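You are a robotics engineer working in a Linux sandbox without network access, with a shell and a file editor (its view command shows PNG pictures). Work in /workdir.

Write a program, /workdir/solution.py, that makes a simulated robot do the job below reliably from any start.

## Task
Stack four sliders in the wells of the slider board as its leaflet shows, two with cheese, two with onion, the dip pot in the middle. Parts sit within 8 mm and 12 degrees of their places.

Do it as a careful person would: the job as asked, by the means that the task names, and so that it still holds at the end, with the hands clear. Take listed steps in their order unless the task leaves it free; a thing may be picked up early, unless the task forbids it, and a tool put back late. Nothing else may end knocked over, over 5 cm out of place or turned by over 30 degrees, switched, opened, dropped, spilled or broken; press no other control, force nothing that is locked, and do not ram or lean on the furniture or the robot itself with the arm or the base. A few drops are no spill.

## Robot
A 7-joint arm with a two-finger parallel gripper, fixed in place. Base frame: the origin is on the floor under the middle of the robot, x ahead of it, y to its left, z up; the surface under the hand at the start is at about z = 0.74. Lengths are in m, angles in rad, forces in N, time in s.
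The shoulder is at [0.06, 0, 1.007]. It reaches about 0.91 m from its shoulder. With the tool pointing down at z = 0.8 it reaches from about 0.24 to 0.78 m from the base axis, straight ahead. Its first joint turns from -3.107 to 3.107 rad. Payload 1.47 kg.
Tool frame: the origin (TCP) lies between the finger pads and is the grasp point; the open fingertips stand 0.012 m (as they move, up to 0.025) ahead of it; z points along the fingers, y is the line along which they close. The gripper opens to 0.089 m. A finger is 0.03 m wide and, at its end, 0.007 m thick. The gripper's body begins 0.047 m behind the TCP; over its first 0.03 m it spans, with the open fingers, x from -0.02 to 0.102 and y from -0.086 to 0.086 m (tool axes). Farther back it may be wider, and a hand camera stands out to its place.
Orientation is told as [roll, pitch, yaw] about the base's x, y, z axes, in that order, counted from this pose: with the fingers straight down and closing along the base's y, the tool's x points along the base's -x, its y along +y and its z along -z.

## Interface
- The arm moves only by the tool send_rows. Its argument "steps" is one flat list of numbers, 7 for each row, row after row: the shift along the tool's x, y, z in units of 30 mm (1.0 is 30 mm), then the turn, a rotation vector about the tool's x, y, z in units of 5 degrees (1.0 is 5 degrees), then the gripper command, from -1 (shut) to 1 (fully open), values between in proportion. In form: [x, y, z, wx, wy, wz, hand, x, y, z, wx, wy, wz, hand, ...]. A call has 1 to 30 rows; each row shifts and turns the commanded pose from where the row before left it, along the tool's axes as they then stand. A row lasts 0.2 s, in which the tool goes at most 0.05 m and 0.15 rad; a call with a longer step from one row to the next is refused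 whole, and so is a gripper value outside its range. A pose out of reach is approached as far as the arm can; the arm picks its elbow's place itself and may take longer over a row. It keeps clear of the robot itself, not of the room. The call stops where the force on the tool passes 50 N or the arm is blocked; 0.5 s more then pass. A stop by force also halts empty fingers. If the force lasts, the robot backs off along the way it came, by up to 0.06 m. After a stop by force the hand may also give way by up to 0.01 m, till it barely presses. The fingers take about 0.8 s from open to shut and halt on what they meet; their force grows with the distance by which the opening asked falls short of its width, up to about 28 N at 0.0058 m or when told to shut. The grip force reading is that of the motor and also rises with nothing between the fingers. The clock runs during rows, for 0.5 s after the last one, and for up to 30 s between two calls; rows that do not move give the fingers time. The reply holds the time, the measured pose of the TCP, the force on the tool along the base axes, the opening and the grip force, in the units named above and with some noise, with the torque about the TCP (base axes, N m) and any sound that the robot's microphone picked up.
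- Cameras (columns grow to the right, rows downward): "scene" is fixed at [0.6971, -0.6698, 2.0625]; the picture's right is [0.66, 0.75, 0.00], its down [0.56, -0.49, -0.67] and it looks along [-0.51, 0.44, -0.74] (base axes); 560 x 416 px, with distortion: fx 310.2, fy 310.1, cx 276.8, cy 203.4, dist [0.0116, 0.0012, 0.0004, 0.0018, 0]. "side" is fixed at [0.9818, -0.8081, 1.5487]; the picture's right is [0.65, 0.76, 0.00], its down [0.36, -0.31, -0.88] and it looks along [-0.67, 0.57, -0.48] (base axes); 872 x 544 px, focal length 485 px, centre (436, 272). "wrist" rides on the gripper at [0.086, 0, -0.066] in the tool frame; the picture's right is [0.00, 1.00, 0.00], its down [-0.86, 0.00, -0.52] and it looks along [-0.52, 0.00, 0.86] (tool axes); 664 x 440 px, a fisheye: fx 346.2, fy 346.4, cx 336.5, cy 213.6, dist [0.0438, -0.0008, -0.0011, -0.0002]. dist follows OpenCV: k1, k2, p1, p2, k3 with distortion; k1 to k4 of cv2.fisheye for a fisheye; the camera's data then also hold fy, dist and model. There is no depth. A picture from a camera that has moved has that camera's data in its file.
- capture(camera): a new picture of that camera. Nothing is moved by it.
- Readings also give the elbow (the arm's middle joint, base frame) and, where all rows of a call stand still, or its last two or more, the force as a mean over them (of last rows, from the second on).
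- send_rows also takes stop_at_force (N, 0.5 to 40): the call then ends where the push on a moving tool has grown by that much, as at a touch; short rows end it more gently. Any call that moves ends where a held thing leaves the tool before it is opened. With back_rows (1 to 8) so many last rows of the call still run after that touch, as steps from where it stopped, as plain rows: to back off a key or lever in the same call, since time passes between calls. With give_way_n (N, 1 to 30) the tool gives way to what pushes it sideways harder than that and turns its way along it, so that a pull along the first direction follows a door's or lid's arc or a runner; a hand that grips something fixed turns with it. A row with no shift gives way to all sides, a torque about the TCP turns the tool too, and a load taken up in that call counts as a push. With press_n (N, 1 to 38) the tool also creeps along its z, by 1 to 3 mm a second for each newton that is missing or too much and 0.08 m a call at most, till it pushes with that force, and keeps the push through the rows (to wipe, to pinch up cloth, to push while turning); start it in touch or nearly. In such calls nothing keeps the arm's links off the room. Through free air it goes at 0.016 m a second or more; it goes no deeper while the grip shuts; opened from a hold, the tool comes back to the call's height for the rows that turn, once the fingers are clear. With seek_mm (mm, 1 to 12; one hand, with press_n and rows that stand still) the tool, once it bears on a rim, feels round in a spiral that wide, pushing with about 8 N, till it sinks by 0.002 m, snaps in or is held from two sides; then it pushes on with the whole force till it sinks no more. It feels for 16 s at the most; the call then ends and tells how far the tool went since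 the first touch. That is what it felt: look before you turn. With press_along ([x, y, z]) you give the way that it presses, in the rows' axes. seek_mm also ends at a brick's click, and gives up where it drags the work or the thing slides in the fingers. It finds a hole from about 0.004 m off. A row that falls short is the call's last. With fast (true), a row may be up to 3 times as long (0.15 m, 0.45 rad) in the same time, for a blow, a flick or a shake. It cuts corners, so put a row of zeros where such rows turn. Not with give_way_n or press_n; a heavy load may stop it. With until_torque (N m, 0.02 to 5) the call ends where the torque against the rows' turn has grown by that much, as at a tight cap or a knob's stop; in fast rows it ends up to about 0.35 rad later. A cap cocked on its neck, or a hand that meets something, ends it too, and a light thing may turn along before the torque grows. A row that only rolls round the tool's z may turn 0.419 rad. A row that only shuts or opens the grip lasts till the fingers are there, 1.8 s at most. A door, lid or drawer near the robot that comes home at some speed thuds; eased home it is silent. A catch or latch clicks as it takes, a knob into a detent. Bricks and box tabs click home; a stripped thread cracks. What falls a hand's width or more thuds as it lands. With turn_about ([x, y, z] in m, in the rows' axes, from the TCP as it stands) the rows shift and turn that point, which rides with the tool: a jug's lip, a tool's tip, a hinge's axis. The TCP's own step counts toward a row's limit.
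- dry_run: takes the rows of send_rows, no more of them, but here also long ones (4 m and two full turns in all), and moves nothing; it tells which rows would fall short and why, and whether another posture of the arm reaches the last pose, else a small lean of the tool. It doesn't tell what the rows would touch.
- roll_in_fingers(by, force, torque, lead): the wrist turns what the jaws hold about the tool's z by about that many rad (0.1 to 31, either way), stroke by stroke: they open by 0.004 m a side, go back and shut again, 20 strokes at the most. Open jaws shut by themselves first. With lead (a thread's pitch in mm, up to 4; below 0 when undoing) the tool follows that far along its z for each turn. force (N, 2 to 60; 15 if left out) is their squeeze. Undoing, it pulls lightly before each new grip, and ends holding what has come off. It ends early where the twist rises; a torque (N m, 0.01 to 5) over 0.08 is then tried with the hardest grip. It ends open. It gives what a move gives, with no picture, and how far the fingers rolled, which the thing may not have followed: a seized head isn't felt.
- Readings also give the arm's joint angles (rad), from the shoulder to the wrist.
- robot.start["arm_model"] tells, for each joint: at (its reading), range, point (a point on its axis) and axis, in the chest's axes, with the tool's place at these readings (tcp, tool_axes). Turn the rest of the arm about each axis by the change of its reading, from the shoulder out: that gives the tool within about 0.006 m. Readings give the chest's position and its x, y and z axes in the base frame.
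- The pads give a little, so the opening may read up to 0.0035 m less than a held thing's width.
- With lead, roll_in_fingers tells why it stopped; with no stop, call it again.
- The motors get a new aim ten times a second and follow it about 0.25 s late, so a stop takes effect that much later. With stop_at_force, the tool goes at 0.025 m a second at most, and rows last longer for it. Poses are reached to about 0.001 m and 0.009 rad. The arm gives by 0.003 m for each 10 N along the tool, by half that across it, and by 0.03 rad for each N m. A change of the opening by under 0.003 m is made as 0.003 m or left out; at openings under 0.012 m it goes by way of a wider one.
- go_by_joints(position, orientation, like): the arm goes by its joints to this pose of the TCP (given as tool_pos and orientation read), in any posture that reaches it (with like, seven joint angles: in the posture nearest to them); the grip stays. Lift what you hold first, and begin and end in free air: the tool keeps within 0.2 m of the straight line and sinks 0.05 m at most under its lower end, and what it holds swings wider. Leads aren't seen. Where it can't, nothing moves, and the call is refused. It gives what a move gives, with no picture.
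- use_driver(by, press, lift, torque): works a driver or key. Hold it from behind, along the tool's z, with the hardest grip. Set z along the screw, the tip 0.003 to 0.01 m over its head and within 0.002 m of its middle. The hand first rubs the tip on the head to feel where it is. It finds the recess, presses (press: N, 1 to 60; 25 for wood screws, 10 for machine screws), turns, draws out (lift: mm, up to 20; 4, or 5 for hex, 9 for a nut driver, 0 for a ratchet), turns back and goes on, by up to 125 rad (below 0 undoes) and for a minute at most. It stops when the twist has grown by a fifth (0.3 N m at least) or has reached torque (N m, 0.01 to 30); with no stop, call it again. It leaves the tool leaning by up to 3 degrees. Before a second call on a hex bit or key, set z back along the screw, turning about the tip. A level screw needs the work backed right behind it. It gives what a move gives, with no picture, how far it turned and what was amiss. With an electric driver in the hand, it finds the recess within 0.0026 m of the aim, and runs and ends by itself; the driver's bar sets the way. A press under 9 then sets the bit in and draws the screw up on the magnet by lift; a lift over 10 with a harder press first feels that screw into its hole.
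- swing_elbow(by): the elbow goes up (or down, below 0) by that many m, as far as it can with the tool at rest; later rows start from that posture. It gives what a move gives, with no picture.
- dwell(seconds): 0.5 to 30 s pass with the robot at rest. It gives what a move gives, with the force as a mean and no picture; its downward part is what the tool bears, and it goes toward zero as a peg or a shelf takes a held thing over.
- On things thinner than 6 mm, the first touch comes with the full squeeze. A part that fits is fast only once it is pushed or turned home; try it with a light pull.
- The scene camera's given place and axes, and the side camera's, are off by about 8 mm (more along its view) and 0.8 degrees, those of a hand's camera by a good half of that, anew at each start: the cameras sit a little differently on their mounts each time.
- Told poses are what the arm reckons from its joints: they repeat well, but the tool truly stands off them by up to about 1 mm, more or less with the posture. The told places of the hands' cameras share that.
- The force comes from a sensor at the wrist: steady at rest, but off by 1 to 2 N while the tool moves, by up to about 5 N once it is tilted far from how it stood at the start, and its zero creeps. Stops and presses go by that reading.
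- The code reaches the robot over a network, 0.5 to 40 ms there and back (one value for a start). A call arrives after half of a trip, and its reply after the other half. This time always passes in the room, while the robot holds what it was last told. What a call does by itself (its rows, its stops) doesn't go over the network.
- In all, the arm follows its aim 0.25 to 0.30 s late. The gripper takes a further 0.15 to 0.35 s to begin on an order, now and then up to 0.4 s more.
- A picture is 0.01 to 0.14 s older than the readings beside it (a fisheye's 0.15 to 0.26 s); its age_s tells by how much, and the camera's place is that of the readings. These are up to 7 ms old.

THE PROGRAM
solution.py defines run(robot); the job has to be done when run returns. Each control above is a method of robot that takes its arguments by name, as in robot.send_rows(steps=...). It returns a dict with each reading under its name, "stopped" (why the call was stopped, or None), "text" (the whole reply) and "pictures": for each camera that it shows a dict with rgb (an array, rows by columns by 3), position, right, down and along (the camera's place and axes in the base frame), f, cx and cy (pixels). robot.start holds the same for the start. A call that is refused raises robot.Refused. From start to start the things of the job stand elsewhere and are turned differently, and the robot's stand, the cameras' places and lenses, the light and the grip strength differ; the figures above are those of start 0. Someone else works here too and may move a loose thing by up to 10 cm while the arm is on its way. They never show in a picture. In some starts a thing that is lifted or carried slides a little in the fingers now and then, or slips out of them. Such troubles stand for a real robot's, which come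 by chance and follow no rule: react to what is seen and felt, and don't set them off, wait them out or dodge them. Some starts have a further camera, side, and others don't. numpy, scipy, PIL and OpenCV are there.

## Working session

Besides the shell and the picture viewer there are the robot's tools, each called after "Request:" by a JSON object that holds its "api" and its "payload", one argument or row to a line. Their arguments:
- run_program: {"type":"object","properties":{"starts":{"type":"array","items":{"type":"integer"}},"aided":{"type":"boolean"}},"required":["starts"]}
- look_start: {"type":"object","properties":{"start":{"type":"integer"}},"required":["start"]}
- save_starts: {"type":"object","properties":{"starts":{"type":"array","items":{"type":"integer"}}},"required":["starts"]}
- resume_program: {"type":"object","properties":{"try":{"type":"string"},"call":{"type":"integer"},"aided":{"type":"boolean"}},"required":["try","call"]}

Start 0 reads:
time: 0.0
tool_pos: [0.1529, 0.3797, 1.0643]
orientation: [-0.002, 0.0, 0.0]
contact_force: [0.0, 0.0, 0.0]
ft_torque: [0.0, 0.0, 0.0]
grip_width: 0.0887
gripper_force: 0.0
joint angles: [1.323, -0.298, 0.007, 2.066, 0.002, 1.374, -1.812]
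elbow: [0.051, -0.0351, 1.3022]
chest position: [0.0001, 0.0, 1.0072]
chest axes: [[1.0, 0.0, 0.0], [0.0, 1.0, 0.0], [0.0, 0.0, 1.0]]
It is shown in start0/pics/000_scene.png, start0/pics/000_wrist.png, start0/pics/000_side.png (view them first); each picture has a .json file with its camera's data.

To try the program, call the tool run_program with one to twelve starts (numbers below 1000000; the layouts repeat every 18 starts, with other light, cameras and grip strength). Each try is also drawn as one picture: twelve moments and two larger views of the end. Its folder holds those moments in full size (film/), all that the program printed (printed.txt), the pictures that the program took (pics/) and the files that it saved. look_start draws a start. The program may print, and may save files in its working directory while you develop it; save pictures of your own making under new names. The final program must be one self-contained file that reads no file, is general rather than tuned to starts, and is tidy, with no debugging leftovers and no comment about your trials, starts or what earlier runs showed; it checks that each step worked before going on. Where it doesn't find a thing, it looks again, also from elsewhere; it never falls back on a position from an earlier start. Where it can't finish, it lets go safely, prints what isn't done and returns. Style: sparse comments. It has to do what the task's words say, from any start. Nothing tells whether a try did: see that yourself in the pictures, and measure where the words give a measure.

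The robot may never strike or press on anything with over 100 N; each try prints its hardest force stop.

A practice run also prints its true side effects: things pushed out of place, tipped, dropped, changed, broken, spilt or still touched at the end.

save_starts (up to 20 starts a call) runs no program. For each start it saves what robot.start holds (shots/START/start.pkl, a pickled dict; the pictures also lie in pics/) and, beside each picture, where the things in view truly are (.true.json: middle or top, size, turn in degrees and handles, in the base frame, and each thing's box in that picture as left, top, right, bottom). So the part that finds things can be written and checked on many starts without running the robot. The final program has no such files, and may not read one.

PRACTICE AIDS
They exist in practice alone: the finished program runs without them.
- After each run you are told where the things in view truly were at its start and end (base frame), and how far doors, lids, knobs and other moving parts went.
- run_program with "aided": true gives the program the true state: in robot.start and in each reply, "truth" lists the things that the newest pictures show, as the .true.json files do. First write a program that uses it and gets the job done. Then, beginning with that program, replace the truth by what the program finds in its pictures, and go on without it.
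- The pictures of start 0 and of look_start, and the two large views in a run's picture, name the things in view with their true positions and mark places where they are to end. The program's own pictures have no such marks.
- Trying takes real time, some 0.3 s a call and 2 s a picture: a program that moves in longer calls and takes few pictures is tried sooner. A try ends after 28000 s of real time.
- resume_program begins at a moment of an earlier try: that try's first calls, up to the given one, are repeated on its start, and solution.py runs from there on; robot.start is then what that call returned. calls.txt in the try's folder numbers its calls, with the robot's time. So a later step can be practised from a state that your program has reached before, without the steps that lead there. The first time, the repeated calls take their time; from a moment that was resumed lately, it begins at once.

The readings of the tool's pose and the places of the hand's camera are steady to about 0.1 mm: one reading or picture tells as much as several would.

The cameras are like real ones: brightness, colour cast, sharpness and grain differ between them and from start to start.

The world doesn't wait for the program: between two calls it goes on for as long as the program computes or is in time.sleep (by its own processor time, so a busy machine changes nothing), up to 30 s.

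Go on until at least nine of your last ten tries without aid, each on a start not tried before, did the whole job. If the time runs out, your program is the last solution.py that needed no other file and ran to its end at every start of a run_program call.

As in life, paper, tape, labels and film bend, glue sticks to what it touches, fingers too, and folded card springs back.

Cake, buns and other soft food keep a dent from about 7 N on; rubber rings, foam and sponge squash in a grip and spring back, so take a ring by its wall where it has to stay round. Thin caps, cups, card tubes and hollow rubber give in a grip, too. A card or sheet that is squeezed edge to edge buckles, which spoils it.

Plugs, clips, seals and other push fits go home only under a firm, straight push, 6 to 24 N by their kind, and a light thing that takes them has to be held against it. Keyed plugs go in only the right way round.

```bash
cd /workdir; ls -laR . | head -50; for f in start0/pics/*.json; do echo $f; cat $f; echo; done; nproc; free -g; python3 -c "import cv2, numpy, scipy; print(cv2.__version__, numpy.__version__, scipy.__version__)"
```

```text
.:
total 16
drwxr-xr-x  4 agent agent 4096 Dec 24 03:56 .
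drwxr-xr-x 22 root  root  4096 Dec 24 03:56 ..
drwxr-xr-x  2 agent agent 4096 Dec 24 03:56 pics
drwxr-xr-x  3 agent agent 4096 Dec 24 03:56 start0

./pics:
total 8
drwxr-xr-x 2 agent agent 4096 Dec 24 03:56 .
drwxr-xr-x 4 agent agent 4096 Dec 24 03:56 ..

./start0:
total 12
drwxr-xr-x 3 agent agent 4096 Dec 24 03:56 .
drwxr-xr-x 4 agent agent 4096 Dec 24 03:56 ..
drwxr-xr-x 2 agent agent 4096 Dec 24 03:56 pics

./start0/pics:
total 1728
drwxr-xr-x 2 agent agent   4096 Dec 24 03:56 .
drwxr-xr-x 3 agent agent   4096 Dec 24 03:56 ..
-rw-r--r-- 1 agent agent    274 Jan  1  1970 000_scene.json
-rw-r--r-- 1 agent agent 404240 Jan  1  1970 000_scene.png
-rw-r--r-- 1 agent agent    197 Jan  1  1970 000_side.json
-rw-r--r-- 1 agent agent 847504 Jan  1  1970 000_side.png
-rw-r--r-- 1 agent agent    274 Jan  1  1970 000_wrist.json
-rw-r--r-- 1 agent agent 493052 Jan  1  1970 000_wrist.png
start0/pics/000_scene.json
{"position": [0.6971, -0.6698, 2.0625], "right": [0.6558, 0.7549, 0.0], "down": [0.5612, -0.4875, -0.6689], "along": [-0.505, 0.4387, -0.7434], "f": 310.2, "cx": 276.8, "cy": 203.4, "fy": 310.1, "dist": [0.0116, 0.0012, 0.0004, 0.0018, 0], "model": "radial", "age_s": 0.077}
start0/pics/000_side.json
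{"position": [0.9818, -0.8081, 1.5487], "right": [0.6488, 0.761, 0.0], "down": [0.3619, -0.3085, -0.8797], "along": [-0.6694, 0.5707, -0.4755], "f": 484.6, "cx": 436.0, "cy": 272.0, "age_s": 0.048}
start0/pics/000_wrist.json
{"position": [0.0655, 0.3797, 1.1308], "right": [0.0008, 1.0, -0.0022], "down": [0.8561, 0.0004, 0.5169], "along": [0.5169, -0.0023, -0.8561], "f": 346.2, "cx": 336.5, "cy": 213.6, "fy": 346.4, "dist": [0.0438, -0.0008, -0.0011, -0.0002], "model": "fisheye", "age_s": 0.249}
2
               total        used        free      shared  buff/cache   available
Mem:               3           0           3           0           0           3
Swap:              0           0           0
4.12.0 2.3.5 1.16.1
```

View /workdir/start0/pics/000_scene.png

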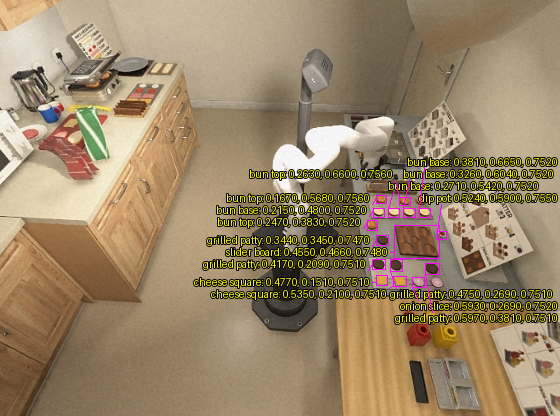

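View /workdir/start0/pics/000_wrist.png

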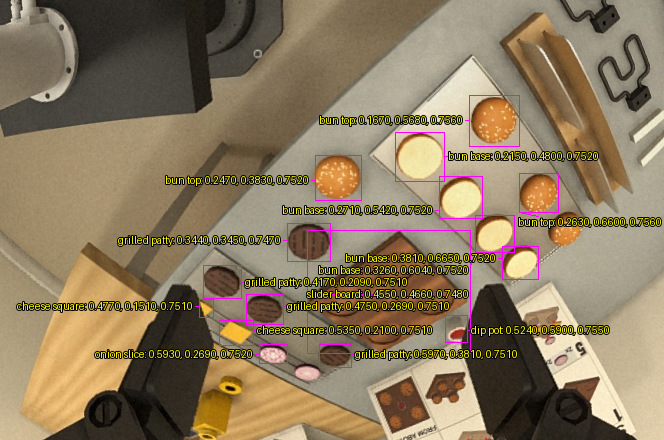

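View /workdir/start0/pics/000_side.png

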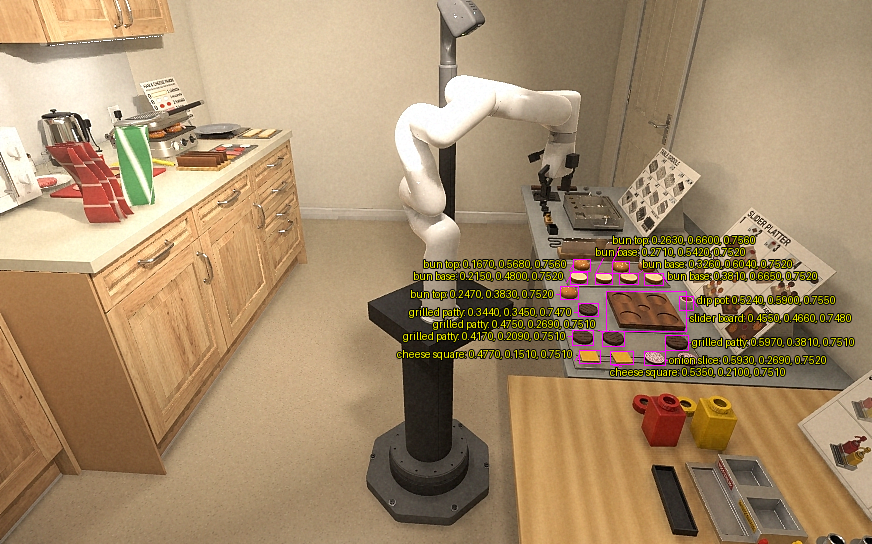

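Request:
{"api": "save_starts", "payload": {
  "starts": [0,1,2,3,4,5,6,7,8,9,10,11,12,13,14,15,16,17]
}}

```text
shots/0: start.pkl, pics/000_scene.true.json, pics/000_wrist.true.json, pics/000_side.true.json
shots/1: start.pkl, pics/000_scene.true.json, pics/000_wrist.true.json, pics/000_side.true.json
shots/2: start.pkl, pics/000_scene.true.json, pics/000_wrist.true.json, pics/000_side.true.json
shots/3: start.pkl, pics/000_scene.true.json, pics/000_wrist.true.json, pics/000_side.true.json
shots/4: start.pkl, pics/000_scene.true.json, pics/000_wrist.true.json, pics/000_side.true.json
shots/5: start.pkl, pics/000_scene.true.json, pics/000_wrist.true.json, pics/000_side.true.json
shots/6: start.pkl, pics/000_scene.true.json, pics/000_wrist.true.json, pics/000_side.true.json
shots/7: start.pkl, pics/000_scene.true.json, pics/000_wrist.true.json, pics/000_side.true.json
shots/8: start.pkl, pics/000_scene.true.json, pics/000_wrist.true.json, pics/000_side.true.json
shots/9: start.pkl, pics/000_scene.true.json, pics/000_wrist.true.json, pics/000_side.true.json
shots/10: start.pkl, pics/000_scene.true.json, pics/000_wrist.true.json, pics/000_side.true.json
shots/11: start.pkl, pics/000_scene.true.json, pics/000_wrist.true.json, pics/000_side.true.json
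shots/12: start.pkl, pics/000_scene.true.json, pics/000_wrist.true.json, pics/000_side.true.json
shots/13: start.pkl, pics/000_scene.true.json, pics/000_wrist.true.json, pics/000_side.true.json
shots/14: start.pkl, pics/000_scene.true.json, pics/000_wrist.true.json, pics/000_side.true.json
shots/15: start.pkl, pics/000_scene.true.json, pics/000_wrist.true.json, pics/000_side.true.json
shots/16: start.pkl, pics/000_scene.true.json, pics/000_wrist.true.json, pics/000_side.true.json
shots/17: start.pkl, pics/000_scene.true.json, pics/000_wrist.true.json, pics/000_side.true.json
```

```bash
cd /workdir; ls shots/0 shots/0/pics; for f in shots/0/pics/*.true.json; do echo $f; cat $f; echo; done; python3 -c "
import pickle
d=pickle.load(open('shots/0/start.pkl','rb'))
for k,v in d.items():
    if k=='pictures':
        for c,p in v.items(): print(c,{a:(b if a!='rgb' else b.shape) for a,b in p.items()})
    else: print(k,v)
"
```

```text
shots/0:
pics
start.pkl

shots/0/pics:
000_scene.json
000_scene.png
000_scene.true.json
000_side.json
000_side.png
000_side.true.json
000_wrist.json
000_wrist.png
000_wrist.true.json
shots/0/pics/000_scene.true.json
{"time_s": 0.0, "things": [{"name": "slider board", "centre": [0.455, 0.466, 0.748], "size": [0.18, 0.18, 0.017], "yaw": -46.0, "tilt": 0, "foot_top_z": [0.74, 0.757], "box": [394, 225, 439, 258]}, {"name": "dip pot", "centre": [0.524, 0.59, 0.755], "size": [0.036, 0.036, 0.03], "yaw": -137.0, "tilt": 0, "foot_top_z": [0.74, 0.77], "box": [437, 231, 446, 239]}, {"name": "bun base", "centre": [0.215, 0.48, 0.752], "size": [0.056, 0.056, 0.016], "yaw": 138.0, "tilt": 0, "foot_top_z": [0.744, 0.76], "box": [373, 208, 384, 217]}, {"name": "grilled patty", "centre": [0.417, 0.209, 0.751], "size": [0.056, 0.056, 0.014], "yaw": 136.0, "tilt":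 0, "foot_top_z": [0.744, 0.758], "box": [372, 259, 385, 269]}, {"name": "cheese square", "centre": [0.477, 0.151, 0.751], "size": [0.044, 0.044, 0.005], "yaw": -44.0, "tilt": 0, "foot_top_z": [0.749, 0.754], "box": [376, 275, 387, 285]}, {"name": "bun top", "centre": [0.167, 0.568, 0.756], "size": [0.056, 0.056, 0.025], "yaw": -107.0, "tilt": 0, "foot_top_z": [0.744, 0.769], "box": [376, 195, 386, 203]}, {"name": "bun base", "centre": [0.271, 0.542, 0.752], "size": [0.056, 0.056, 0.016], "yaw": -152.0, "tilt": 0, "foot_top_z": [0.744, 0.76], "box": [388, 208, 399, 217]}, {"name": "grilled patty", "centre": [0.475, 0.269, 0.751], "size": [0.056, 0.056, 0.014], "yaw": 171.0, "tilt": 0, "foot_top_z": [0.744, 0.758], "box": [390, 259, 402, 271]}, {"name": "cheese square", "centre": [0.535, 0.21, 0.751], "size": [0.044, 0.044, 0.005], "yaw": -38.0, "tilt": 0, "foot_top_z": [0.749, 0.754], "box": [393, 276, 406, 286]}, {"name": "bun top", "centre": [0.247, 0.383, 0.752], "size": [0.056, 0.056, 0.025], "yaw": 52.0, "tilt": 0, "foot_top_z": [0.74, 0.765], "box": [367, 220, 377, 230]}, {"name": "bun base", "centre": [0.326, 0.604, 0.752], "size": [0.056, 0.056, 0.016], "yaw": -82.0, "tilt": 0, "foot_top_z": [0.744, 0.76], "box": [403, 208, 415, 217]}, {"name": "grilled patty", "centre": [0.344, 0.345, 0.747], "size": [0.056, 0.056, 0.014], "yaw": -94.0, "tilt": 0, "foot_top_z": [0.74, 0.754], "box": [376, 235, 388, 245]}, {"name": "onion slice", "centre": [0.593, 0.269, 0.752], "size": [0.05, 0.05, 0.007], "yaw": -32.0, "tilt": 0, "foot_top_z": [0.749, 0.756], "box": [412, 277, 424, 287]}, {"name": "bun top", "centre": [0.263, 0.66, 0.756], "size": [0.056, 0.056, 0.025], "yaw": -122.0, "tilt": 0, "foot_top_z": [0.744, 0.769], "box": [399, 197, 410, 205]}, {"name": "bun base", "centre":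 [0.381, 0.665, 0.752], "size": [0.056, 0.056, 0.016], "yaw": -12.0, "tilt": 0, "foot_top_z": [0.744, 0.76], "box": [419, 208, 430, 217]}, {"name": "grilled patty", "centre": [0.597, 0.381, 0.751], "size": [0.056, 0.056, 0.014], "yaw": -51.0, "tilt": 0, "foot_top_z": [0.744, 0.758], "box": [425, 263, 439, 274]}]}
shots/0/pics/000_side.true.json
{"time_s": 0.0, "things": [{"name": "slider board", "centre": [0.455, 0.466, 0.748], "size": [0.18, 0.18, 0.017], "yaw": -46.0, "tilt": 0, "foot_top_z": [0.74, 0.757], "box": [606, 291, 686, 331]}, {"name": "dip pot", "centre": [0.524, 0.59, 0.755], "size": [0.036, 0.036, 0.03], "yaw": -137.0, "tilt": 0, "foot_top_z": [0.74, 0.77], "box": [679, 296, 693, 310]}, {"name": "bun base", "centre": [0.215, 0.48, 0.752], "size": [0.056, 0.056, 0.016], "yaw": 138.0, "tilt": 0, "foot_top_z": [0.744, 0.76], "box": [570, 272, 587, 284]}, {"name": "grilled patty", "centre": [0.417, 0.209, 0.751], "size": [0.056, 0.056, 0.014], "yaw": 136.0, "tilt": 0, "foot_top_z": [0.744, 0.758], "box": [572, 330, 593, 345]}, {"name": "cheese square", "centre": [0.477, 0.151, 0.751], "size": [0.044, 0.044, 0.005], "yaw": -44.0, "tilt": 0, "foot_top_z": [0.749, 0.754], "box": [579, 350, 600, 363]}, {"name": "bun top", "centre": [0.167, 0.568, 0.756], "size": [0.056, 0.056, 0.025], "yaw": -107.0, "tilt": 0, "foot_top_z": [0.744, 0.769], "box": [573, 259, 590, 271]}, {"name": "bun base", "centre": [0.271, 0.542, 0.752], "size": [0.056, 0.056, 0.016], "yaw": -152.0, "tilt": 0, "foot_top_z": [0.744, 0.76], "box": [595, 273, 612, 284]}, {"name": "grilled patty", "centre": [0.475, 0.269, 0.751], "size": [0.056, 0.056, 0.014], "yaw": 171.0, "tilt": 0, "foot_top_z": [0.744, 0.758], "box": [602, 331, 624, 346]}, {"name": "cheese square", "centre": [0.535, 0.21, 0.751],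 "size": [0.044, 0.044, 0.005], "yaw": -38.0, "tilt": 0, "foot_top_z": [0.749, 0.754], "box": [610, 351, 633, 364]}, {"name": "bun top", "centre": [0.247, 0.383, 0.752], "size": [0.056, 0.056, 0.025], "yaw": 52.0, "tilt": 0, "foot_top_z": [0.74, 0.765], "box": [560, 286, 578, 299]}, {"name": "bun base", "centre": [0.326, 0.604, 0.752], "size": [0.056, 0.056, 0.016], "yaw": -82.0, "tilt": 0, "foot_top_z": [0.744, 0.76], "box": [619, 273, 638, 284]}, {"name": "grilled patty", "centre": [0.344, 0.345, 0.747], "size": [0.056, 0.056, 0.014], "yaw": -94.0, "tilt": 0, "foot_top_z": [0.74, 0.754], "box": [578, 303, 598, 316]}, {"name": "onion slice", "centre": [0.593, 0.269, 0.752], "size": [0.05, 0.05, 0.007], "yaw": -32.0, "tilt": 0, "foot_top_z": [0.749, 0.756], "box": [644, 351, 665, 365]}, {"name": "bun top", "centre": [0.263, 0.66, 0.756], "size": [0.056, 0.056, 0.025], "yaw": -122.0, "tilt": 0, "foot_top_z": [0.744, 0.769], "box": [612, 261, 629, 273]}, {"name": "bun base", "centre": [0.381, 0.665, 0.752], "size": [0.056, 0.056, 0.016], "yaw": -12.0, "tilt": 0, "foot_top_z": [0.744, 0.76], "box": [644, 273, 663, 285]}, {"name": "grilled patty", "centre": [0.597, 0.381, 0.751], "size": [0.056, 0.056, 0.014], "yaw": -51.0, "tilt": 0, "foot_top_z": [0.744, 0.758], "box": [665, 335, 688, 350]}]}
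shots/0/pics/000_wrist.true.json
{"time_s": 0.0, "things": [{"name": "slider board", "centre": [0.455, 0.466, 0.748], "size": [0.18, 0.18, 0.017], "yaw": -46.0, "tilt": 0, "foot_top_z": [0.74, 0.757], "box": [307, 230, 470, 353]}, {"name": "dip pot", "centre": [0.524, 0.59, 0.755], "size": [0.036, 0.036, 0.03], "yaw": -137.0, "tilt": 0, "foot_top_z": [0.74, 0.77], "box": [445, 315, 467, 342]}, {"name": "bun base", "centre": [0.215, 0.48, 0.752], "size": [0.056, 0.056, 0.016], "yaw": 138.0, "tilt": 0, "foot_top_z": [0.744, 0.76], "box": [395, 132, 444, 181]}, {"name": "grilled patty", "centre": [0.417, 0.209, 0.751], "size": [0.056, 0.056, 0.014], "yaw": 136.0, "tilt": 0, "foot_top_z": [0.744, 0.758], "box": [203, 265, 241, 298]}, {"name": "cheese square", "centre": [0.477, 0.151, 0.751], "size": [0.044, 0.044, 0.005], "yaw": -44.0, "tilt": 0, "foot_top_z": [0.749, 0.754], "box": [199, 299, 213, 317]}, {"name": "bun top", "centre": [0.167, 0.568, 0.756], "size": [0.056, 0.056, 0.025], "yaw": -107.0, "tilt": 0, "foot_top_z": [0.744, 0.769], "box": [469, 95, 519, 146]}, {"name": "bun base", "centre": [0.271, 0.542, 0.752], "size": [0.056, 0.056, 0.016], "yaw": -152.0, "tilt": 0, "foot_top_z": [0.744, 0.76], "box": [439, 176, 482, 218]}, {"name": "grilled patty", "centre": [0.475, 0.269, 0.751], "size": [0.056, 0.056, 0.014], "yaw": 171.0, "tilt": 0, "foot_top_z": [0.744, 0.758], "box": [246, 294, 283, 324]}, {"name": "cheese square", "centre": [0.535, 0.21, 0.751], "size": [0.044, 0.044, 0.005], "yaw": -38.0, "tilt": 0, "foot_top_z": [0.749, 0.754], "box": [219, 320, 253, 345]}, {"name": "bun top", "centre": [0.247, 0.383, 0.752], "size": [0.056, 0.056, 0.025], "yaw": 52.0, "tilt": 0, "foot_top_z": [0.74, 0.765], "box": [315, 155, 361, 200]}, {"name": "bun base", "centre":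 [0.326, 0.604, 0.752], "size": [0.056, 0.056, 0.016], "yaw": -82.0, "tilt": 0, "foot_top_z": [0.744, 0.76], "box": [475, 215, 514, 252]}, {"name": "grilled patty", "centre": [0.344, 0.345, 0.747], "size": [0.056, 0.056, 0.014], "yaw": -94.0, "tilt": 0, "foot_top_z": [0.74, 0.754], "box": [287, 223, 330, 261]}, {"name": "onion slice", "centre": [0.593, 0.269, 0.752], "size": [0.05, 0.05, 0.007], "yaw": -32.0, "tilt": 0, "foot_top_z": [0.749, 0.756], "box": [259, 344, 287, 363]}, {"name": "bun top", "centre": [0.263, 0.66, 0.756], "size": [0.056, 0.056, 0.025], "yaw": -122.0, "tilt": 0, "foot_top_z": [0.744, 0.769], "box": [519, 173, 558, 212]}, {"name": "bun base", "centre": [0.381, 0.665, 0.752], "size": [0.056, 0.056, 0.016], "yaw": -12.0, "tilt": 0, "foot_top_z": [0.744, 0.76], "box": [502, 246, 538, 279]}, {"name": "grilled patty", "centre": [0.597, 0.381, 0.751], "size": [0.056, 0.056, 0.014], "yaw": -51.0, "tilt": 0, "foot_top_z": [0.744, 0.758], "box": [319, 344, 351, 367]}]}
stopped None
text time: 0.0
tool_pos: [0.1529, 0.3797, 1.0643]
orientation: [-0.002, 0.0, 0.0]
contact_force: [0.0, 0.0, 0.0]
ft_torque: [0.0, 0.0, 0.0]
grip_width: 0.0887
gripper_force: 0.0
joint angles: [1.323, -0.298, 0.007, 2.066, 0.002, 1.374, -1.812]
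elbow: [0.051, -0.0351, 1.3022]
chest position: [0.0001, 0.0, 1.0072]
chest axes: [[1.0, 0.0, 0.0], [0.0, 1.0, 0.0], [0.0, 0.0, 1.0]]
time 0.0
tool_pos [0.1529, 0.3797, 1.0643]
orientation [-0.002, 0.0, 0.0]
contact_force [0.0, 0.0, 0.0]
ft_torque [0.0, 0.0, 0.0]
grip_width 0.0887
gripper_force 0.0
joint angles [1.323, -0.298, 0.007, 2.066, 0.002, 1.374, -1.812]
elbow [0.051, -0.0351, 1.3022]
chest position [0.0001, 0.0, 1.0072]
chest axes [[1.0, 0.0, 0.0], [0.0, 1.0, 0.0], [0.0, 0.0, 1.0]]
scene {'position': array([ 0.6971, -0.6698,  2.0625]), 'right': array([0.6558, 0.7549, 0.    ]), 'down': array([ 0.5612, -0.4875, -0.6689]), 'along': array([-0.505 ,  0.4387, -0.7434]), 'f': 310.2, 'cx': 276.8, 'cy': 203.4, 'fy': 310.1, 'dist': array([0.0116, 0.0012, 0.0004, 0.0018, 0.    ]), 'model': 'radial', 'age_s': 0.077, 'rgb': (416, 560, 3)}
wrist {'position': array([0.0655, 0.3797, 1.1308]), 'right': array([ 8.0e-04,  1.0e+00, -2.2e-03]), 'down': array([8.561e-01, 4.000e-04, 5.169e-01]), 'along': array([ 0.5169, -0.0023, -0.8561]), 'f': 346.2, 'cx': 336.5, 'cy': 213.6, 'fy': 346.4, 'dist': array([ 0.0438, -0.0008, -0.0011, -0.0002]), 'model': 'fisheye', 'age_s': 0.249, 'rgb': (440, 664, 3)}
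side {'position': array([ 0.9818, -0.8081,  1.5487]), 'right': array([0.6488, 0.761 , 0.    ]), 'down': array([ 0.3619, -0.3085, -0.8797]), 'along': array([-0.6694,  0.5707, -0.4755]), 'f': 484.6, 'cx': 436.0, 'cy': 272.0, 'age_s': 0.048, 'rgb': (544, 872, 3)}
arm_model {'at': [1.32279, -0.2981, 0.00698, 2.06664, 0.00122, 1.37427, -1.81148], 'range': [[-3.05433, 3.05433], [-2.02458, 2.05949], [-3.05433, 3.05433], [-0.05236, 3.15905], [-3.05433, 3.05433], [-1.65806, 3.10669], [-3.05433, 3.05433]], 'point': [[0.06, 0.0, 0.0], [0.06, 0.0, 0.0], [0.0389, -0.0834, 0.2801], [0.0508, -0.0347, 0.2955], [0.1347, 0.3062, 0.3042], [0.1347, 0.3062, 0.3042], [0.1529, 0.3799, 0.2071]], 'axis': [[0.0, 0.0, 1.0], [-0.9694, 0.2454, 0.0], [-0.0721, -0.2847, 0.9559], [-0.971, 0.2389, -0.0021], [0.2346, 0.952, -0.1966], [-0.971, 0.2391, -0.0008], [0.0005, -0.0015, -1.0]], 'slides': [False, False, False, False, False, False, False], 'tcp': [0.153, 0.3796, 0.0573], 'tool_axes': [[-1.0, 0.0007, -0.0005], [0.0007, 1.0, -0.0015], [0.0005, -0.0015, -1.0]]}
```

```bash
cd /workdir; mkdir -p v; python3 -c "
import pickle, json, numpy as np, cv2
for s in range(18):
    d=pickle.load(open(f'shots/{s}/start.pkl','rb'))
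    print(s, d['tool_pos'], d['orientation'], d['joint angles'], d['chest position'], list(d['pictures']), {c:(p['rgb'].shape, round(p['f']), np.round(p['position'],2).tolist()) for c,p in d['pictures'].items()})
    T={}
    for c in d['pictures']:
        for t in json.load(open(f'shots/{s}/pics/000_{c}.true.json'))['things']:
            T[(t['name'],tuple(t['centre']))]=t
    for k in sorted(T): print('     ',k, T[k]['size'], T[k]['yaw'], T[k]['tilt'], T[k]['foot_top_z']) if s<3 or k[0] in('slider board','dip pot') else None
    print('   n=',len(T))
for cam in ['wrist','scene']:
  ims=[cv2.resize(cv2.imread(f'shots/{s}/pics/000_{cam}.png'),(664,440)) for s in range(18)]
  for k in range(2):
    cv2.imwrite(f'v/{cam}{k}.png',np.vstack([np.hstack(ims[9*k+3*r:9*k+3*r+3]) for r in range(3)]))
"
```

```text
0 [0.1529, 0.3797, 1.0643] [-0.002, 0.0, 0.0] [1.323, -0.298, 0.007, 2.066, 0.002, 1.374, -1.812] [0.0001, 0.0, 1.0072] ['scene', 'wrist', 'side'] {'scene': ((416, 560, 3), 310, [0.7, -0.67, 2.06]), 'wrist': ((440, 664, 3), 346, [0.07, 0.38, 1.13]), 'side': ((544, 872, 3), 485, [0.98, -0.81, 1.55])}
      ('bun base', (0.215, 0.48, 0.752)) [0.056, 0.056, 0.016] 138.0 0 [0.744, 0.76]
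      ('bun base', (0.271, 0.542, 0.752)) [0.056, 0.056, 0.016] -152.0 0 [0.744, 0.76]
      ('bun base', (0.326, 0.604, 0.752)) [0.056, 0.056, 0.016] -82.0 0 [0.744, 0.76]
      ('bun base', (0.381, 0.665, 0.752)) [0.056, 0.056, 0.016] -12.0 0 [0.744, 0.76]
      ('bun top', (0.167, 0.568, 0.756)) [0.056, 0.056, 0.025] -107.0 0 [0.744, 0.769]
      ('bun top', (0.247, 0.383, 0.752)) [0.056, 0.056, 0.025] 52.0 0 [0.74, 0.765]
      ('bun top', (0.263, 0.66, 0.756)) [0.056, 0.056, 0.025] -122.0 0 [0.744, 0.769]
      ('cheese square', (0.477, 0.151, 0.751)) [0.044, 0.044, 0.005] -44.0 0 [0.749, 0.754]
      ('cheese square', (0.535, 0.21, 0.751)) [0.044, 0.044, 0.005] -38.0 0 [0.749, 0.754]
      ('dip pot', (0.524, 0.59, 0.755)) [0.036, 0.036, 0.03] -137.0 0 [0.74, 0.77]
      ('grilled patty', (0.344, 0.345, 0.747)) [0.056, 0.056, 0.014] -94.0 0 [0.74, 0.754]
      ('grilled patty', (0.417, 0.209, 0.751)) [0.056, 0.056, 0.014] 136.0 0 [0.744, 0.758]
      ('grilled patty', (0.475, 0.269, 0.751)) [0.056, 0.056, 0.014] 171.0 0 [0.744, 0.758]
      ('grilled patty', (0.597, 0.381, 0.751)) [0.056, 0.056, 0.014] -51.0 0 [0.744, 0.758]
      ('onion slice', (0.593, 0.269, 0.752)) [0.05, 0.05, 0.007] -32.0 0 [0.749, 0.756]
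      ('slider board', (0.455, 0.466, 0.748)) [0.18, 0.18, 0.017] -46.0 0 [0.74, 0.757]
   n= 16
1 [0.2777, 0.2619, 1.0314] [0.002, 0.0, -0.002] [0.867, -0.473, 0.007, 2.306, 0.003, 1.307, -2.267] [-0.0001, -0.0, 1.007] ['scene', 'wrist', 'side'] {'scene': ((416, 560, 3), 325, [0.71, -0.88, 1.61]), 'wrist': ((440, 664, 3), 346, [0.19, 0.26, 1.1]), 'side': ((544, 872, 3), 508, [-2.12, 0.35, 1.61])}
      ('bun base', (0.021, 0.586, 0.752)) [0.056, 0.056, 0.016] 133.0 0 [0.744, 0.76]
      ('bun base', (0.082, 0.643, 0.752)) [0.056, 0.056, 0.016] -157.0 0 [0.744, 0.76]
      ('bun base', (0.142, 0.7, 0.752)) [0.056, 0.056, 0.016] -87.0 0 [0.744, 0.76]
      ('bun base', (0.203, 0.757, 0.752)) [0.056, 0.056, 0.016] -17.0 0 [0.744, 0.76]
      ('bun top', (-0.036, 0.647, 0.756)) [0.056, 0.056, 0.025] 133.0 0 [0.744, 0.769]
      ('bun top', (0.024, 0.704, 0.756)) [0.056, 0.056, 0.025] -177.0 0 [0.744, 0.769]
      ('bun top', (0.085, 0.761, 0.756)) [0.056, 0.056, 0.025] -127.0 0 [0.744, 0.769]
      ('cheese square', (0.307, 0.269, 0.751)) [0.044, 0.044, 0.005] -46.0 0 [0.749, 0.754]
      ('cheese square', (0.367, 0.327, 0.751)) [0.044, 0.044, 0.005] -40.0 0 [0.749, 0.754]
      ('dip pot', (0.128, 0.49, 0.755)) [0.036, 0.036, 0.03] -146.0 0 [0.74, 0.77]
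      ('grilled patty', (0.235, 0.329, 0.751)) [0.056, 0.056, 0.014] -66.0 0 [0.744, 0.758]
      ('grilled patty', (0.309, 0.387, 0.751)) [0.056, 0.056, 0.014] 169.0 0 [0.744, 0.758]
      ('grilled patty', (0.363, 0.224, 0.747)) [0.056, 0.056, 0.014] -139.0 0 [0.74, 0.754]
      ('grilled patty', (0.369, 0.445, 0.751)) [0.056, 0.056, 0.014] -156.0 0 [0.744, 0.758]
      ('onion slice', (0.427, 0.384, 0.752)) [0.05, 0.05, 0.007] -34.0 0 [0.749, 0.756]
      ('slider board', (0.261, 0.573, 0.748)) [0.18, 0.18, 0.017] -55.0 0 [0.74, 0.757]
   n= 16
2 [0.306, 0.3502, 1.0807] [0.0, 0.0, 0.0] [0.946, -0.171, 0.012, 1.901, 0.002, 1.414, -2.185] [-0.0001, 0.0001, 1.007] ['scene', 'wrist', 'side'] {'scene': ((416, 560, 3), 377, [0.81, -0.99, 2.16]), 'wrist': ((440, 664, 3), 346, [0.22, 0.35, 1.15]), 'side': ((544, 872, 3), 457, [0.68, -1.07, 1.54])}
      ('bun base', (0.112, 0.516, 0.752)) [0.056, 0.056, 0.016] 135.0 0 [0.744, 0.76]
      ('bun base', (0.169, 0.452, 0.748)) [0.056, 0.056, 0.016] -127.0 0 [0.74, 0.756]
      ('bun base', (0.229, 0.634, 0.752)) [0.056, 0.056, 0.016] -85.0 0 [0.744, 0.76]
      ('bun base', (0.287, 0.693, 0.752)) [0.056, 0.056, 0.016] -15.0 0 [0.744, 0.76]
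      ('bun top', (0.053, 0.575, 0.756)) [0.056, 0.056, 0.025] 135.0 0 [0.744, 0.769]
      ('bun top', (0.111, 0.634, 0.756)) [0.056, 0.056, 0.025] -175.0 0 [0.744, 0.769]
      ('bun top', (0.169, 0.693, 0.756)) [0.056, 0.056, 0.025] -125.0 0 [0.744, 0.769]
      ('cheese square', (0.428, 0.26, 0.751)) [0.044, 0.044, 0.005] -49.0 0 [0.749, 0.754]
      ('cheese square', (0.491, 0.315, 0.751)) [0.044, 0.044, 0.005] -43.0 0 [0.749, 0.754]
      ('dip pot', (0.23, 0.405, 0.755)) [0.036, 0.036, 0.03] 24.0 0 [0.74, 0.77]
      ('grilled patty', (0.257, 0.316, 0.747)) [0.056, 0.056, 0.014] -12.0 0 [0.74, 0.754]
      ('grilled patty', (0.436, 0.378, 0.751)) [0.056, 0.056, 0.014] 166.0 0 [0.744, 0.758]
      ('grilled patty', (0.498, 0.432, 0.751)) [0.056, 0.056, 0.014] -159.0 0 [0.744, 0.758]
      ('grilled patty', (0.561, 0.487, 0.751)) [0.056, 0.056, 0.014] -124.0 0 [0.744, 0.758]
      ('onion slice', (0.553, 0.369, 0.752)) [0.05, 0.05, 0.007] -37.0 0 [0.749, 0.756]
      ('slider board', (0.377, 0.546, 0.748)) [0.18, 0.18, 0.017] -45.0 0 [0.74, 0.757]
   n= 16
3 [0.4245, 0.2705, 1.0198] [0.0, 0.0, 0.0] [0.641, -0.08, -0.003, 1.979, 0.0, 1.244, -2.503] [-0.0, 0.0002, 1.0069] ['scene', 'wrist', 'side'] {'scene': ((416, 560, 3), 310, [0.63, -1.0, 1.87]), 'wrist': ((440, 664, 3), 346, [0.34, 0.27, 1.09]), 'side': ((544, 872, 3), 492, [0.82, -1.16, 1.25])}
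      ('dip pot', (0.157, 0.32, 0.755)) [0.036, 0.036, 0.03] -54.0 0 [0.74, 0.77]
      ('slider board', (0.332, 0.435, 0.748)) [0.18, 0.18, 0.017] -141.0 0 [0.74, 0.757]
   n= 16
4 [0.0954, 0.5179, 1.0107] [0.0, 0.0, 0.0] [1.491, 0.141, 0.014, 1.744, -0.002, 1.257, -1.639] [0.0001, -0.0001, 1.0069] ['scene', 'wrist', 'side'] {'scene': ((416, 560, 3), 312, [0.59, -0.47, 2.11]), 'wrist': ((440, 664, 3), 346, [0.01, 0.52, 1.08]), 'side': ((544, 872, 3), 457, [0.7, -1.01, 1.5])}
      ('dip pot', (0.09, 0.418, 0.755)) [0.036, 0.036, 0.03] 88.0 0 [0.74, 0.77]
      ('slider board', (0.257, 0.51, 0.748)) [0.18, 0.18, 0.017] -53.0 0 [0.74, 0.757]
   n= 16
5 [0.1341, 0.4741, 0.992] [0.0, 0.0, 0.0] [1.405, 0.019, 0.01, 1.946, 0.0, 1.176, -1.724] [0.0001, 0.0, 1.0071] ['scene', 'wrist', 'side'] {'scene': ((416, 560, 3), 303, [0.46, -0.68, 2.17]), 'wrist': ((440, 664, 3), 346, [0.05, 0.47, 1.06]), 'side': ((544, 872, 3), 461, [0.72, -1.18, 1.3])}
      ('dip pot', (0.286, 0.296, 0.755)) [0.036, 0.036, 0.03] 9.0 0 [0.74, 0.77]
      ('slider board', (0.371, 0.467, 0.748)) [0.18, 0.18, 0.017] -53.0 0 [0.74, 0.757]
   n= 16
6 [0.4101, 0.2146, 1.0339] [0.002, 0.0, 0.002] [0.984, -0.251, -0.387, 2.091, -0.098, 1.285, -2.51] [0.0, 0.0001, 1.0071] ['scene', 'wrist', 'side'] {'scene': ((416, 560, 3), 332, [1.07, -0.65, 1.23]), 'wrist': ((440, 664, 3), 346, [0.32, 0.22, 1.1]), 'side': ((544, 872, 3), 464, [0.69, -1.2, 1.23])}
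      ('dip pot', (0.215, 0.383, 0.755)) [0.036, 0.036, 0.03] -48.0 0 [0.74, 0.77]
      ('slider board', (0.344, 0.529, 0.748)) [0.18, 0.18, 0.017] -56.0 0 [0.74, 0.757]
   n= 16
7 [0.0793, 0.4082, 1.01] [0.0, 0.0, 0.0] [1.506, -0.229, 0.016, 2.157, 0.003, 1.213, -1.621] [-0.0001, -0.0, 1.0069] ['scene', 'wrist', 'side'] {'scene': ((416, 560, 3), 379, [0.68, -1.27, 2.1]), 'wrist': ((440, 664, 3), 346, [-0.01, 0.41, 1.08]), 'side': ((544, 872, 3), 488, [0.84, -0.97, 1.48])}
      ('dip pot', (0.289, 0.373, 0.755)) [0.036, 0.036, 0.03] 162.0 0 [0.74, 0.77]
      ('slider board', (0.373, 0.5, 0.748)) [0.18, 0.18, 0.017] -52.0 0 [0.74, 0.757]
   n= 16
8 [0.4604, 0.0482, 1.0553] [0.001, 0.0, -0.002] [1.56, -0.731, -1.038, 2.012, -0.613, 1.559, -2.473] [0.0, 0.0002, 1.0072] ['scene', 'wrist', 'side'] {'scene': ((416, 560, 3), 440, [-2.27, 0.25, 2.06]), 'wrist': ((440, 664, 3), 346, [0.37, 0.05, 1.12]), 'side': ((544, 872, 3), 530, [-2.17, 0.24, 1.45])}
      ('dip pot', (0.191, 0.501, 0.755)) [0.036, 0.036, 0.03] 54.0 0 [0.74, 0.77]
      ('slider board', (0.282, 0.598, 0.748)) [0.18, 0.18, 0.017] -47.0 0 [0.74, 0.757]
   n= 16
9 [0.1714, 0.4811, 0.9815] [0.0, 0.0, 0.0] [1.339, 0.07, 0.005, 1.916, 0.0, 1.155, -1.798] [0.0001, -0.0, 1.0071] ['scene', 'wrist', 'side'] {'scene': ((416, 560, 3), 377, [1.01, -1.05, 2.04]), 'wrist': ((440, 664, 3), 346, [0.08, 0.48, 1.05]), 'side': ((544, 872, 3), 513, [1.17, -0.66, 1.17])}
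      ('dip pot', (0.274, 0.406, 0.755)) [0.036, 0.036, 0.03] -12.0 0 [0.74, 0.77]
      ('slider board', (0.451, 0.493, 0.748)) [0.18, 0.18, 0.017] 132.0 0 [0.74, 0.757]
   n= 16
10 [0.449, 0.1125, 1.0263] [0.0, 0.0, 0.0] [1.676, -0.693, -1.068, 2.089, -0.599, 1.456, -2.339] [-0.0001, -0.0003, 1.007] ['scene', 'wrist', 'side'] {'scene': ((416, 560, 3), 340, [0.87, -1.01, 1.28]), 'wrist': ((440, 664, 3), 346, [0.36, 0.11, 1.09]), 'side': ((544, 872, 3), 500, [0.33, -1.38, 1.6])}
      ('dip pot', (0.178, 0.496, 0.755)) [0.036, 0.036, 0.03] -59.0 0 [0.74, 0.77]
      ('slider board', (0.311, 0.562, 0.748)) [0.18, 0.18, 0.017] -52.0 0 [0.74, 0.757]
   n= 16
11 [0.2431, 0.455, 1.0016] [0.0, 0.0, 0.0] [1.18, 0.049, 0.007, 1.883, 0.0, 1.21, -1.953] [0.0002, 0.0001, 1.0071] ['scene', 'wrist', 'side'] {'scene': ((416, 560, 3), 306, [0.78, -1.06, 1.46]), 'wrist': ((440, 664, 3), 346, [0.16, 0.46, 1.07]), 'side': ((544, 872, 3), 475, [0.3, -1.47, 1.51])}
      ('dip pot', (0.237, 0.222, 0.755)) [0.036, 0.036, 0.03] -180.0 0 [0.74, 0.77]
      ('slider board', (0.366, 0.451, 0.748)) [0.18, 0.18, 0.017] -48.0 0 [0.74, 0.757]
   n= 16
12 [0.1407, 0.383, 1.0171] [-0.002, 0.0, 0.0] [1.37, -0.29, -0.005, 2.194, -0.002, 1.239, -1.777] [-0.0, -0.0001, 1.007] ['scene', 'wrist', 'side'] {'scene': ((416, 560, 3), 306, [0.61, -0.54, 2.12]), 'wrist': ((440, 664, 3), 346, [0.05, 0.38, 1.08]), 'side': ((544, 872, 3), 471, [0.8, -0.95, 1.49])}
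      ('dip pot', (0.252, 0.411, 0.755)) [0.036, 0.036, 0.03] 154.0 0 [0.74, 0.77]
      ('slider board', (0.308, 0.556, 0.748)) [0.18, 0.18, 0.017] -47.0 0 [0.74, 0.757]
   n= 16
13 [0.3864, 0.0905, 1.065] [-0.002, 0.0, 0.0] [1.134, -0.63, -0.63, 2.194, -0.356, 1.487, -2.506] [-0.0, 0.0, 1.0072] ['scene', 'wrist', 'side'] {'scene': ((416, 560, 3), 310, [0.78, -1.07, 1.39]), 'wrist': ((440, 664, 3), 346, [0.3, 0.09, 1.13]), 'side': ((544, 872, 3), 478, [0.3, -1.49, 1.43])}
      ('dip pot', (0.272, 0.295, 0.755)) [0.036, 0.036, 0.03] 145.0 0 [0.74, 0.77]
      ('slider board', (0.354, 0.45, 0.748)) [0.18, 0.18, 0.017] -48.0 0 [0.74, 0.757]
   n= 16
14 [0.4557, 0.0811, 0.9971] [0.0, 0.0, 0.0] [1.623, -0.737, -1.115, 2.157, -0.658, 1.407, -2.379] [-0.0, 0.0001, 1.0072] ['scene', 'wrist', 'side'] {'scene': ((416, 560, 3), 424, [-1.91, 0.46, 2.29]), 'wrist': ((440, 664, 3), 346, [0.37, 0.08, 1.06]), 'side': ((544, 872, 3), 695, [-2.31, 0.38, 1.71])}
      ('dip pot', (0.222, 0.35, 0.755)) [0.036, 0.036, 0.03] -161.0 0 [0.74, 0.77]
      ('slider board', (0.428, 0.526, 0.748)) [0.18, 0.18, 0.017] -43.0 0 [0.74, 0.757]
   n= 16
15 [0.4084, 0.1892, 1.0208] [0.0, 0.0, 0.0] [1.065, -0.316, -0.499, 2.166, -0.157, 1.258, -2.506] [0.0001, 0.0001, 1.007] ['scene', 'wrist', 'side'] {'scene': ((416, 560, 3), 443, [-2.0, 0.38, 2.21]), 'wrist': ((440, 664, 3), 346, [0.32, 0.19, 1.09]), 'side': ((544, 872, 3), 466, [0.65, -1.15, 1.59])}
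      ('dip pot', (0.306, 0.5, 0.755)) [0.036, 0.036, 0.03] 128.0 0 [0.74, 0.77]
      ('slider board', (0.458, 0.561, 0.748)) [0.18, 0.18, 0.017] -46.0 0 [0.74, 0.757]
   n= 16
16 [0.4452, 0.2947, 1.0189] [-0.002, 0.0, 0.004] [0.586, 0.024, 0.068, 1.862, -0.003, 1.257, -2.489] [-0.0002, 0.0, 1.0071] ['scene', 'wrist', 'side'] {'scene': ((416, 560, 3), 373, [0.69, -1.44, 1.97]), 'wrist': ((440, 664, 3), 346, [0.36, 0.3, 1.09]), 'side': ((544, 872, 3), 506, [0.9, -1.1, 1.17])}
      ('dip pot', (0.24, 0.289, 0.755)) [0.036, 0.036, 0.03] -148.0 0 [0.74, 0.77]
      ('slider board', (0.419, 0.43, 0.748)) [0.18, 0.18, 0.017] -41.0 0 [0.74, 0.757]
   n= 16
17 [0.4179, 0.3325, 1.0149] [0.0, 0.0, 0.0] [0.717, 0.037, 0.031, 1.861, -0.002, 1.244, -2.393] [0.0001, -0.0001, 1.0073] ['scene', 'wrist', 'side'] {'scene': ((416, 560, 3), 306, [0.7, -1.08, 1.49]), 'wrist': ((440, 664, 3), 346, [0.33, 0.33, 1.08]), 'side': ((544, 872, 3), 488, [0.22, -1.52, 1.3])}
      ('dip pot', (0.157, 0.424, 0.755)) [0.036, 0.036, 0.03] 34.0 0 [0.74, 0.77]
      ('slider board', (0.287, 0.528, 0.748)) [0.18, 0.18, 0.017] -47.0 0 [0.74, 0.757]
   n= 16
```

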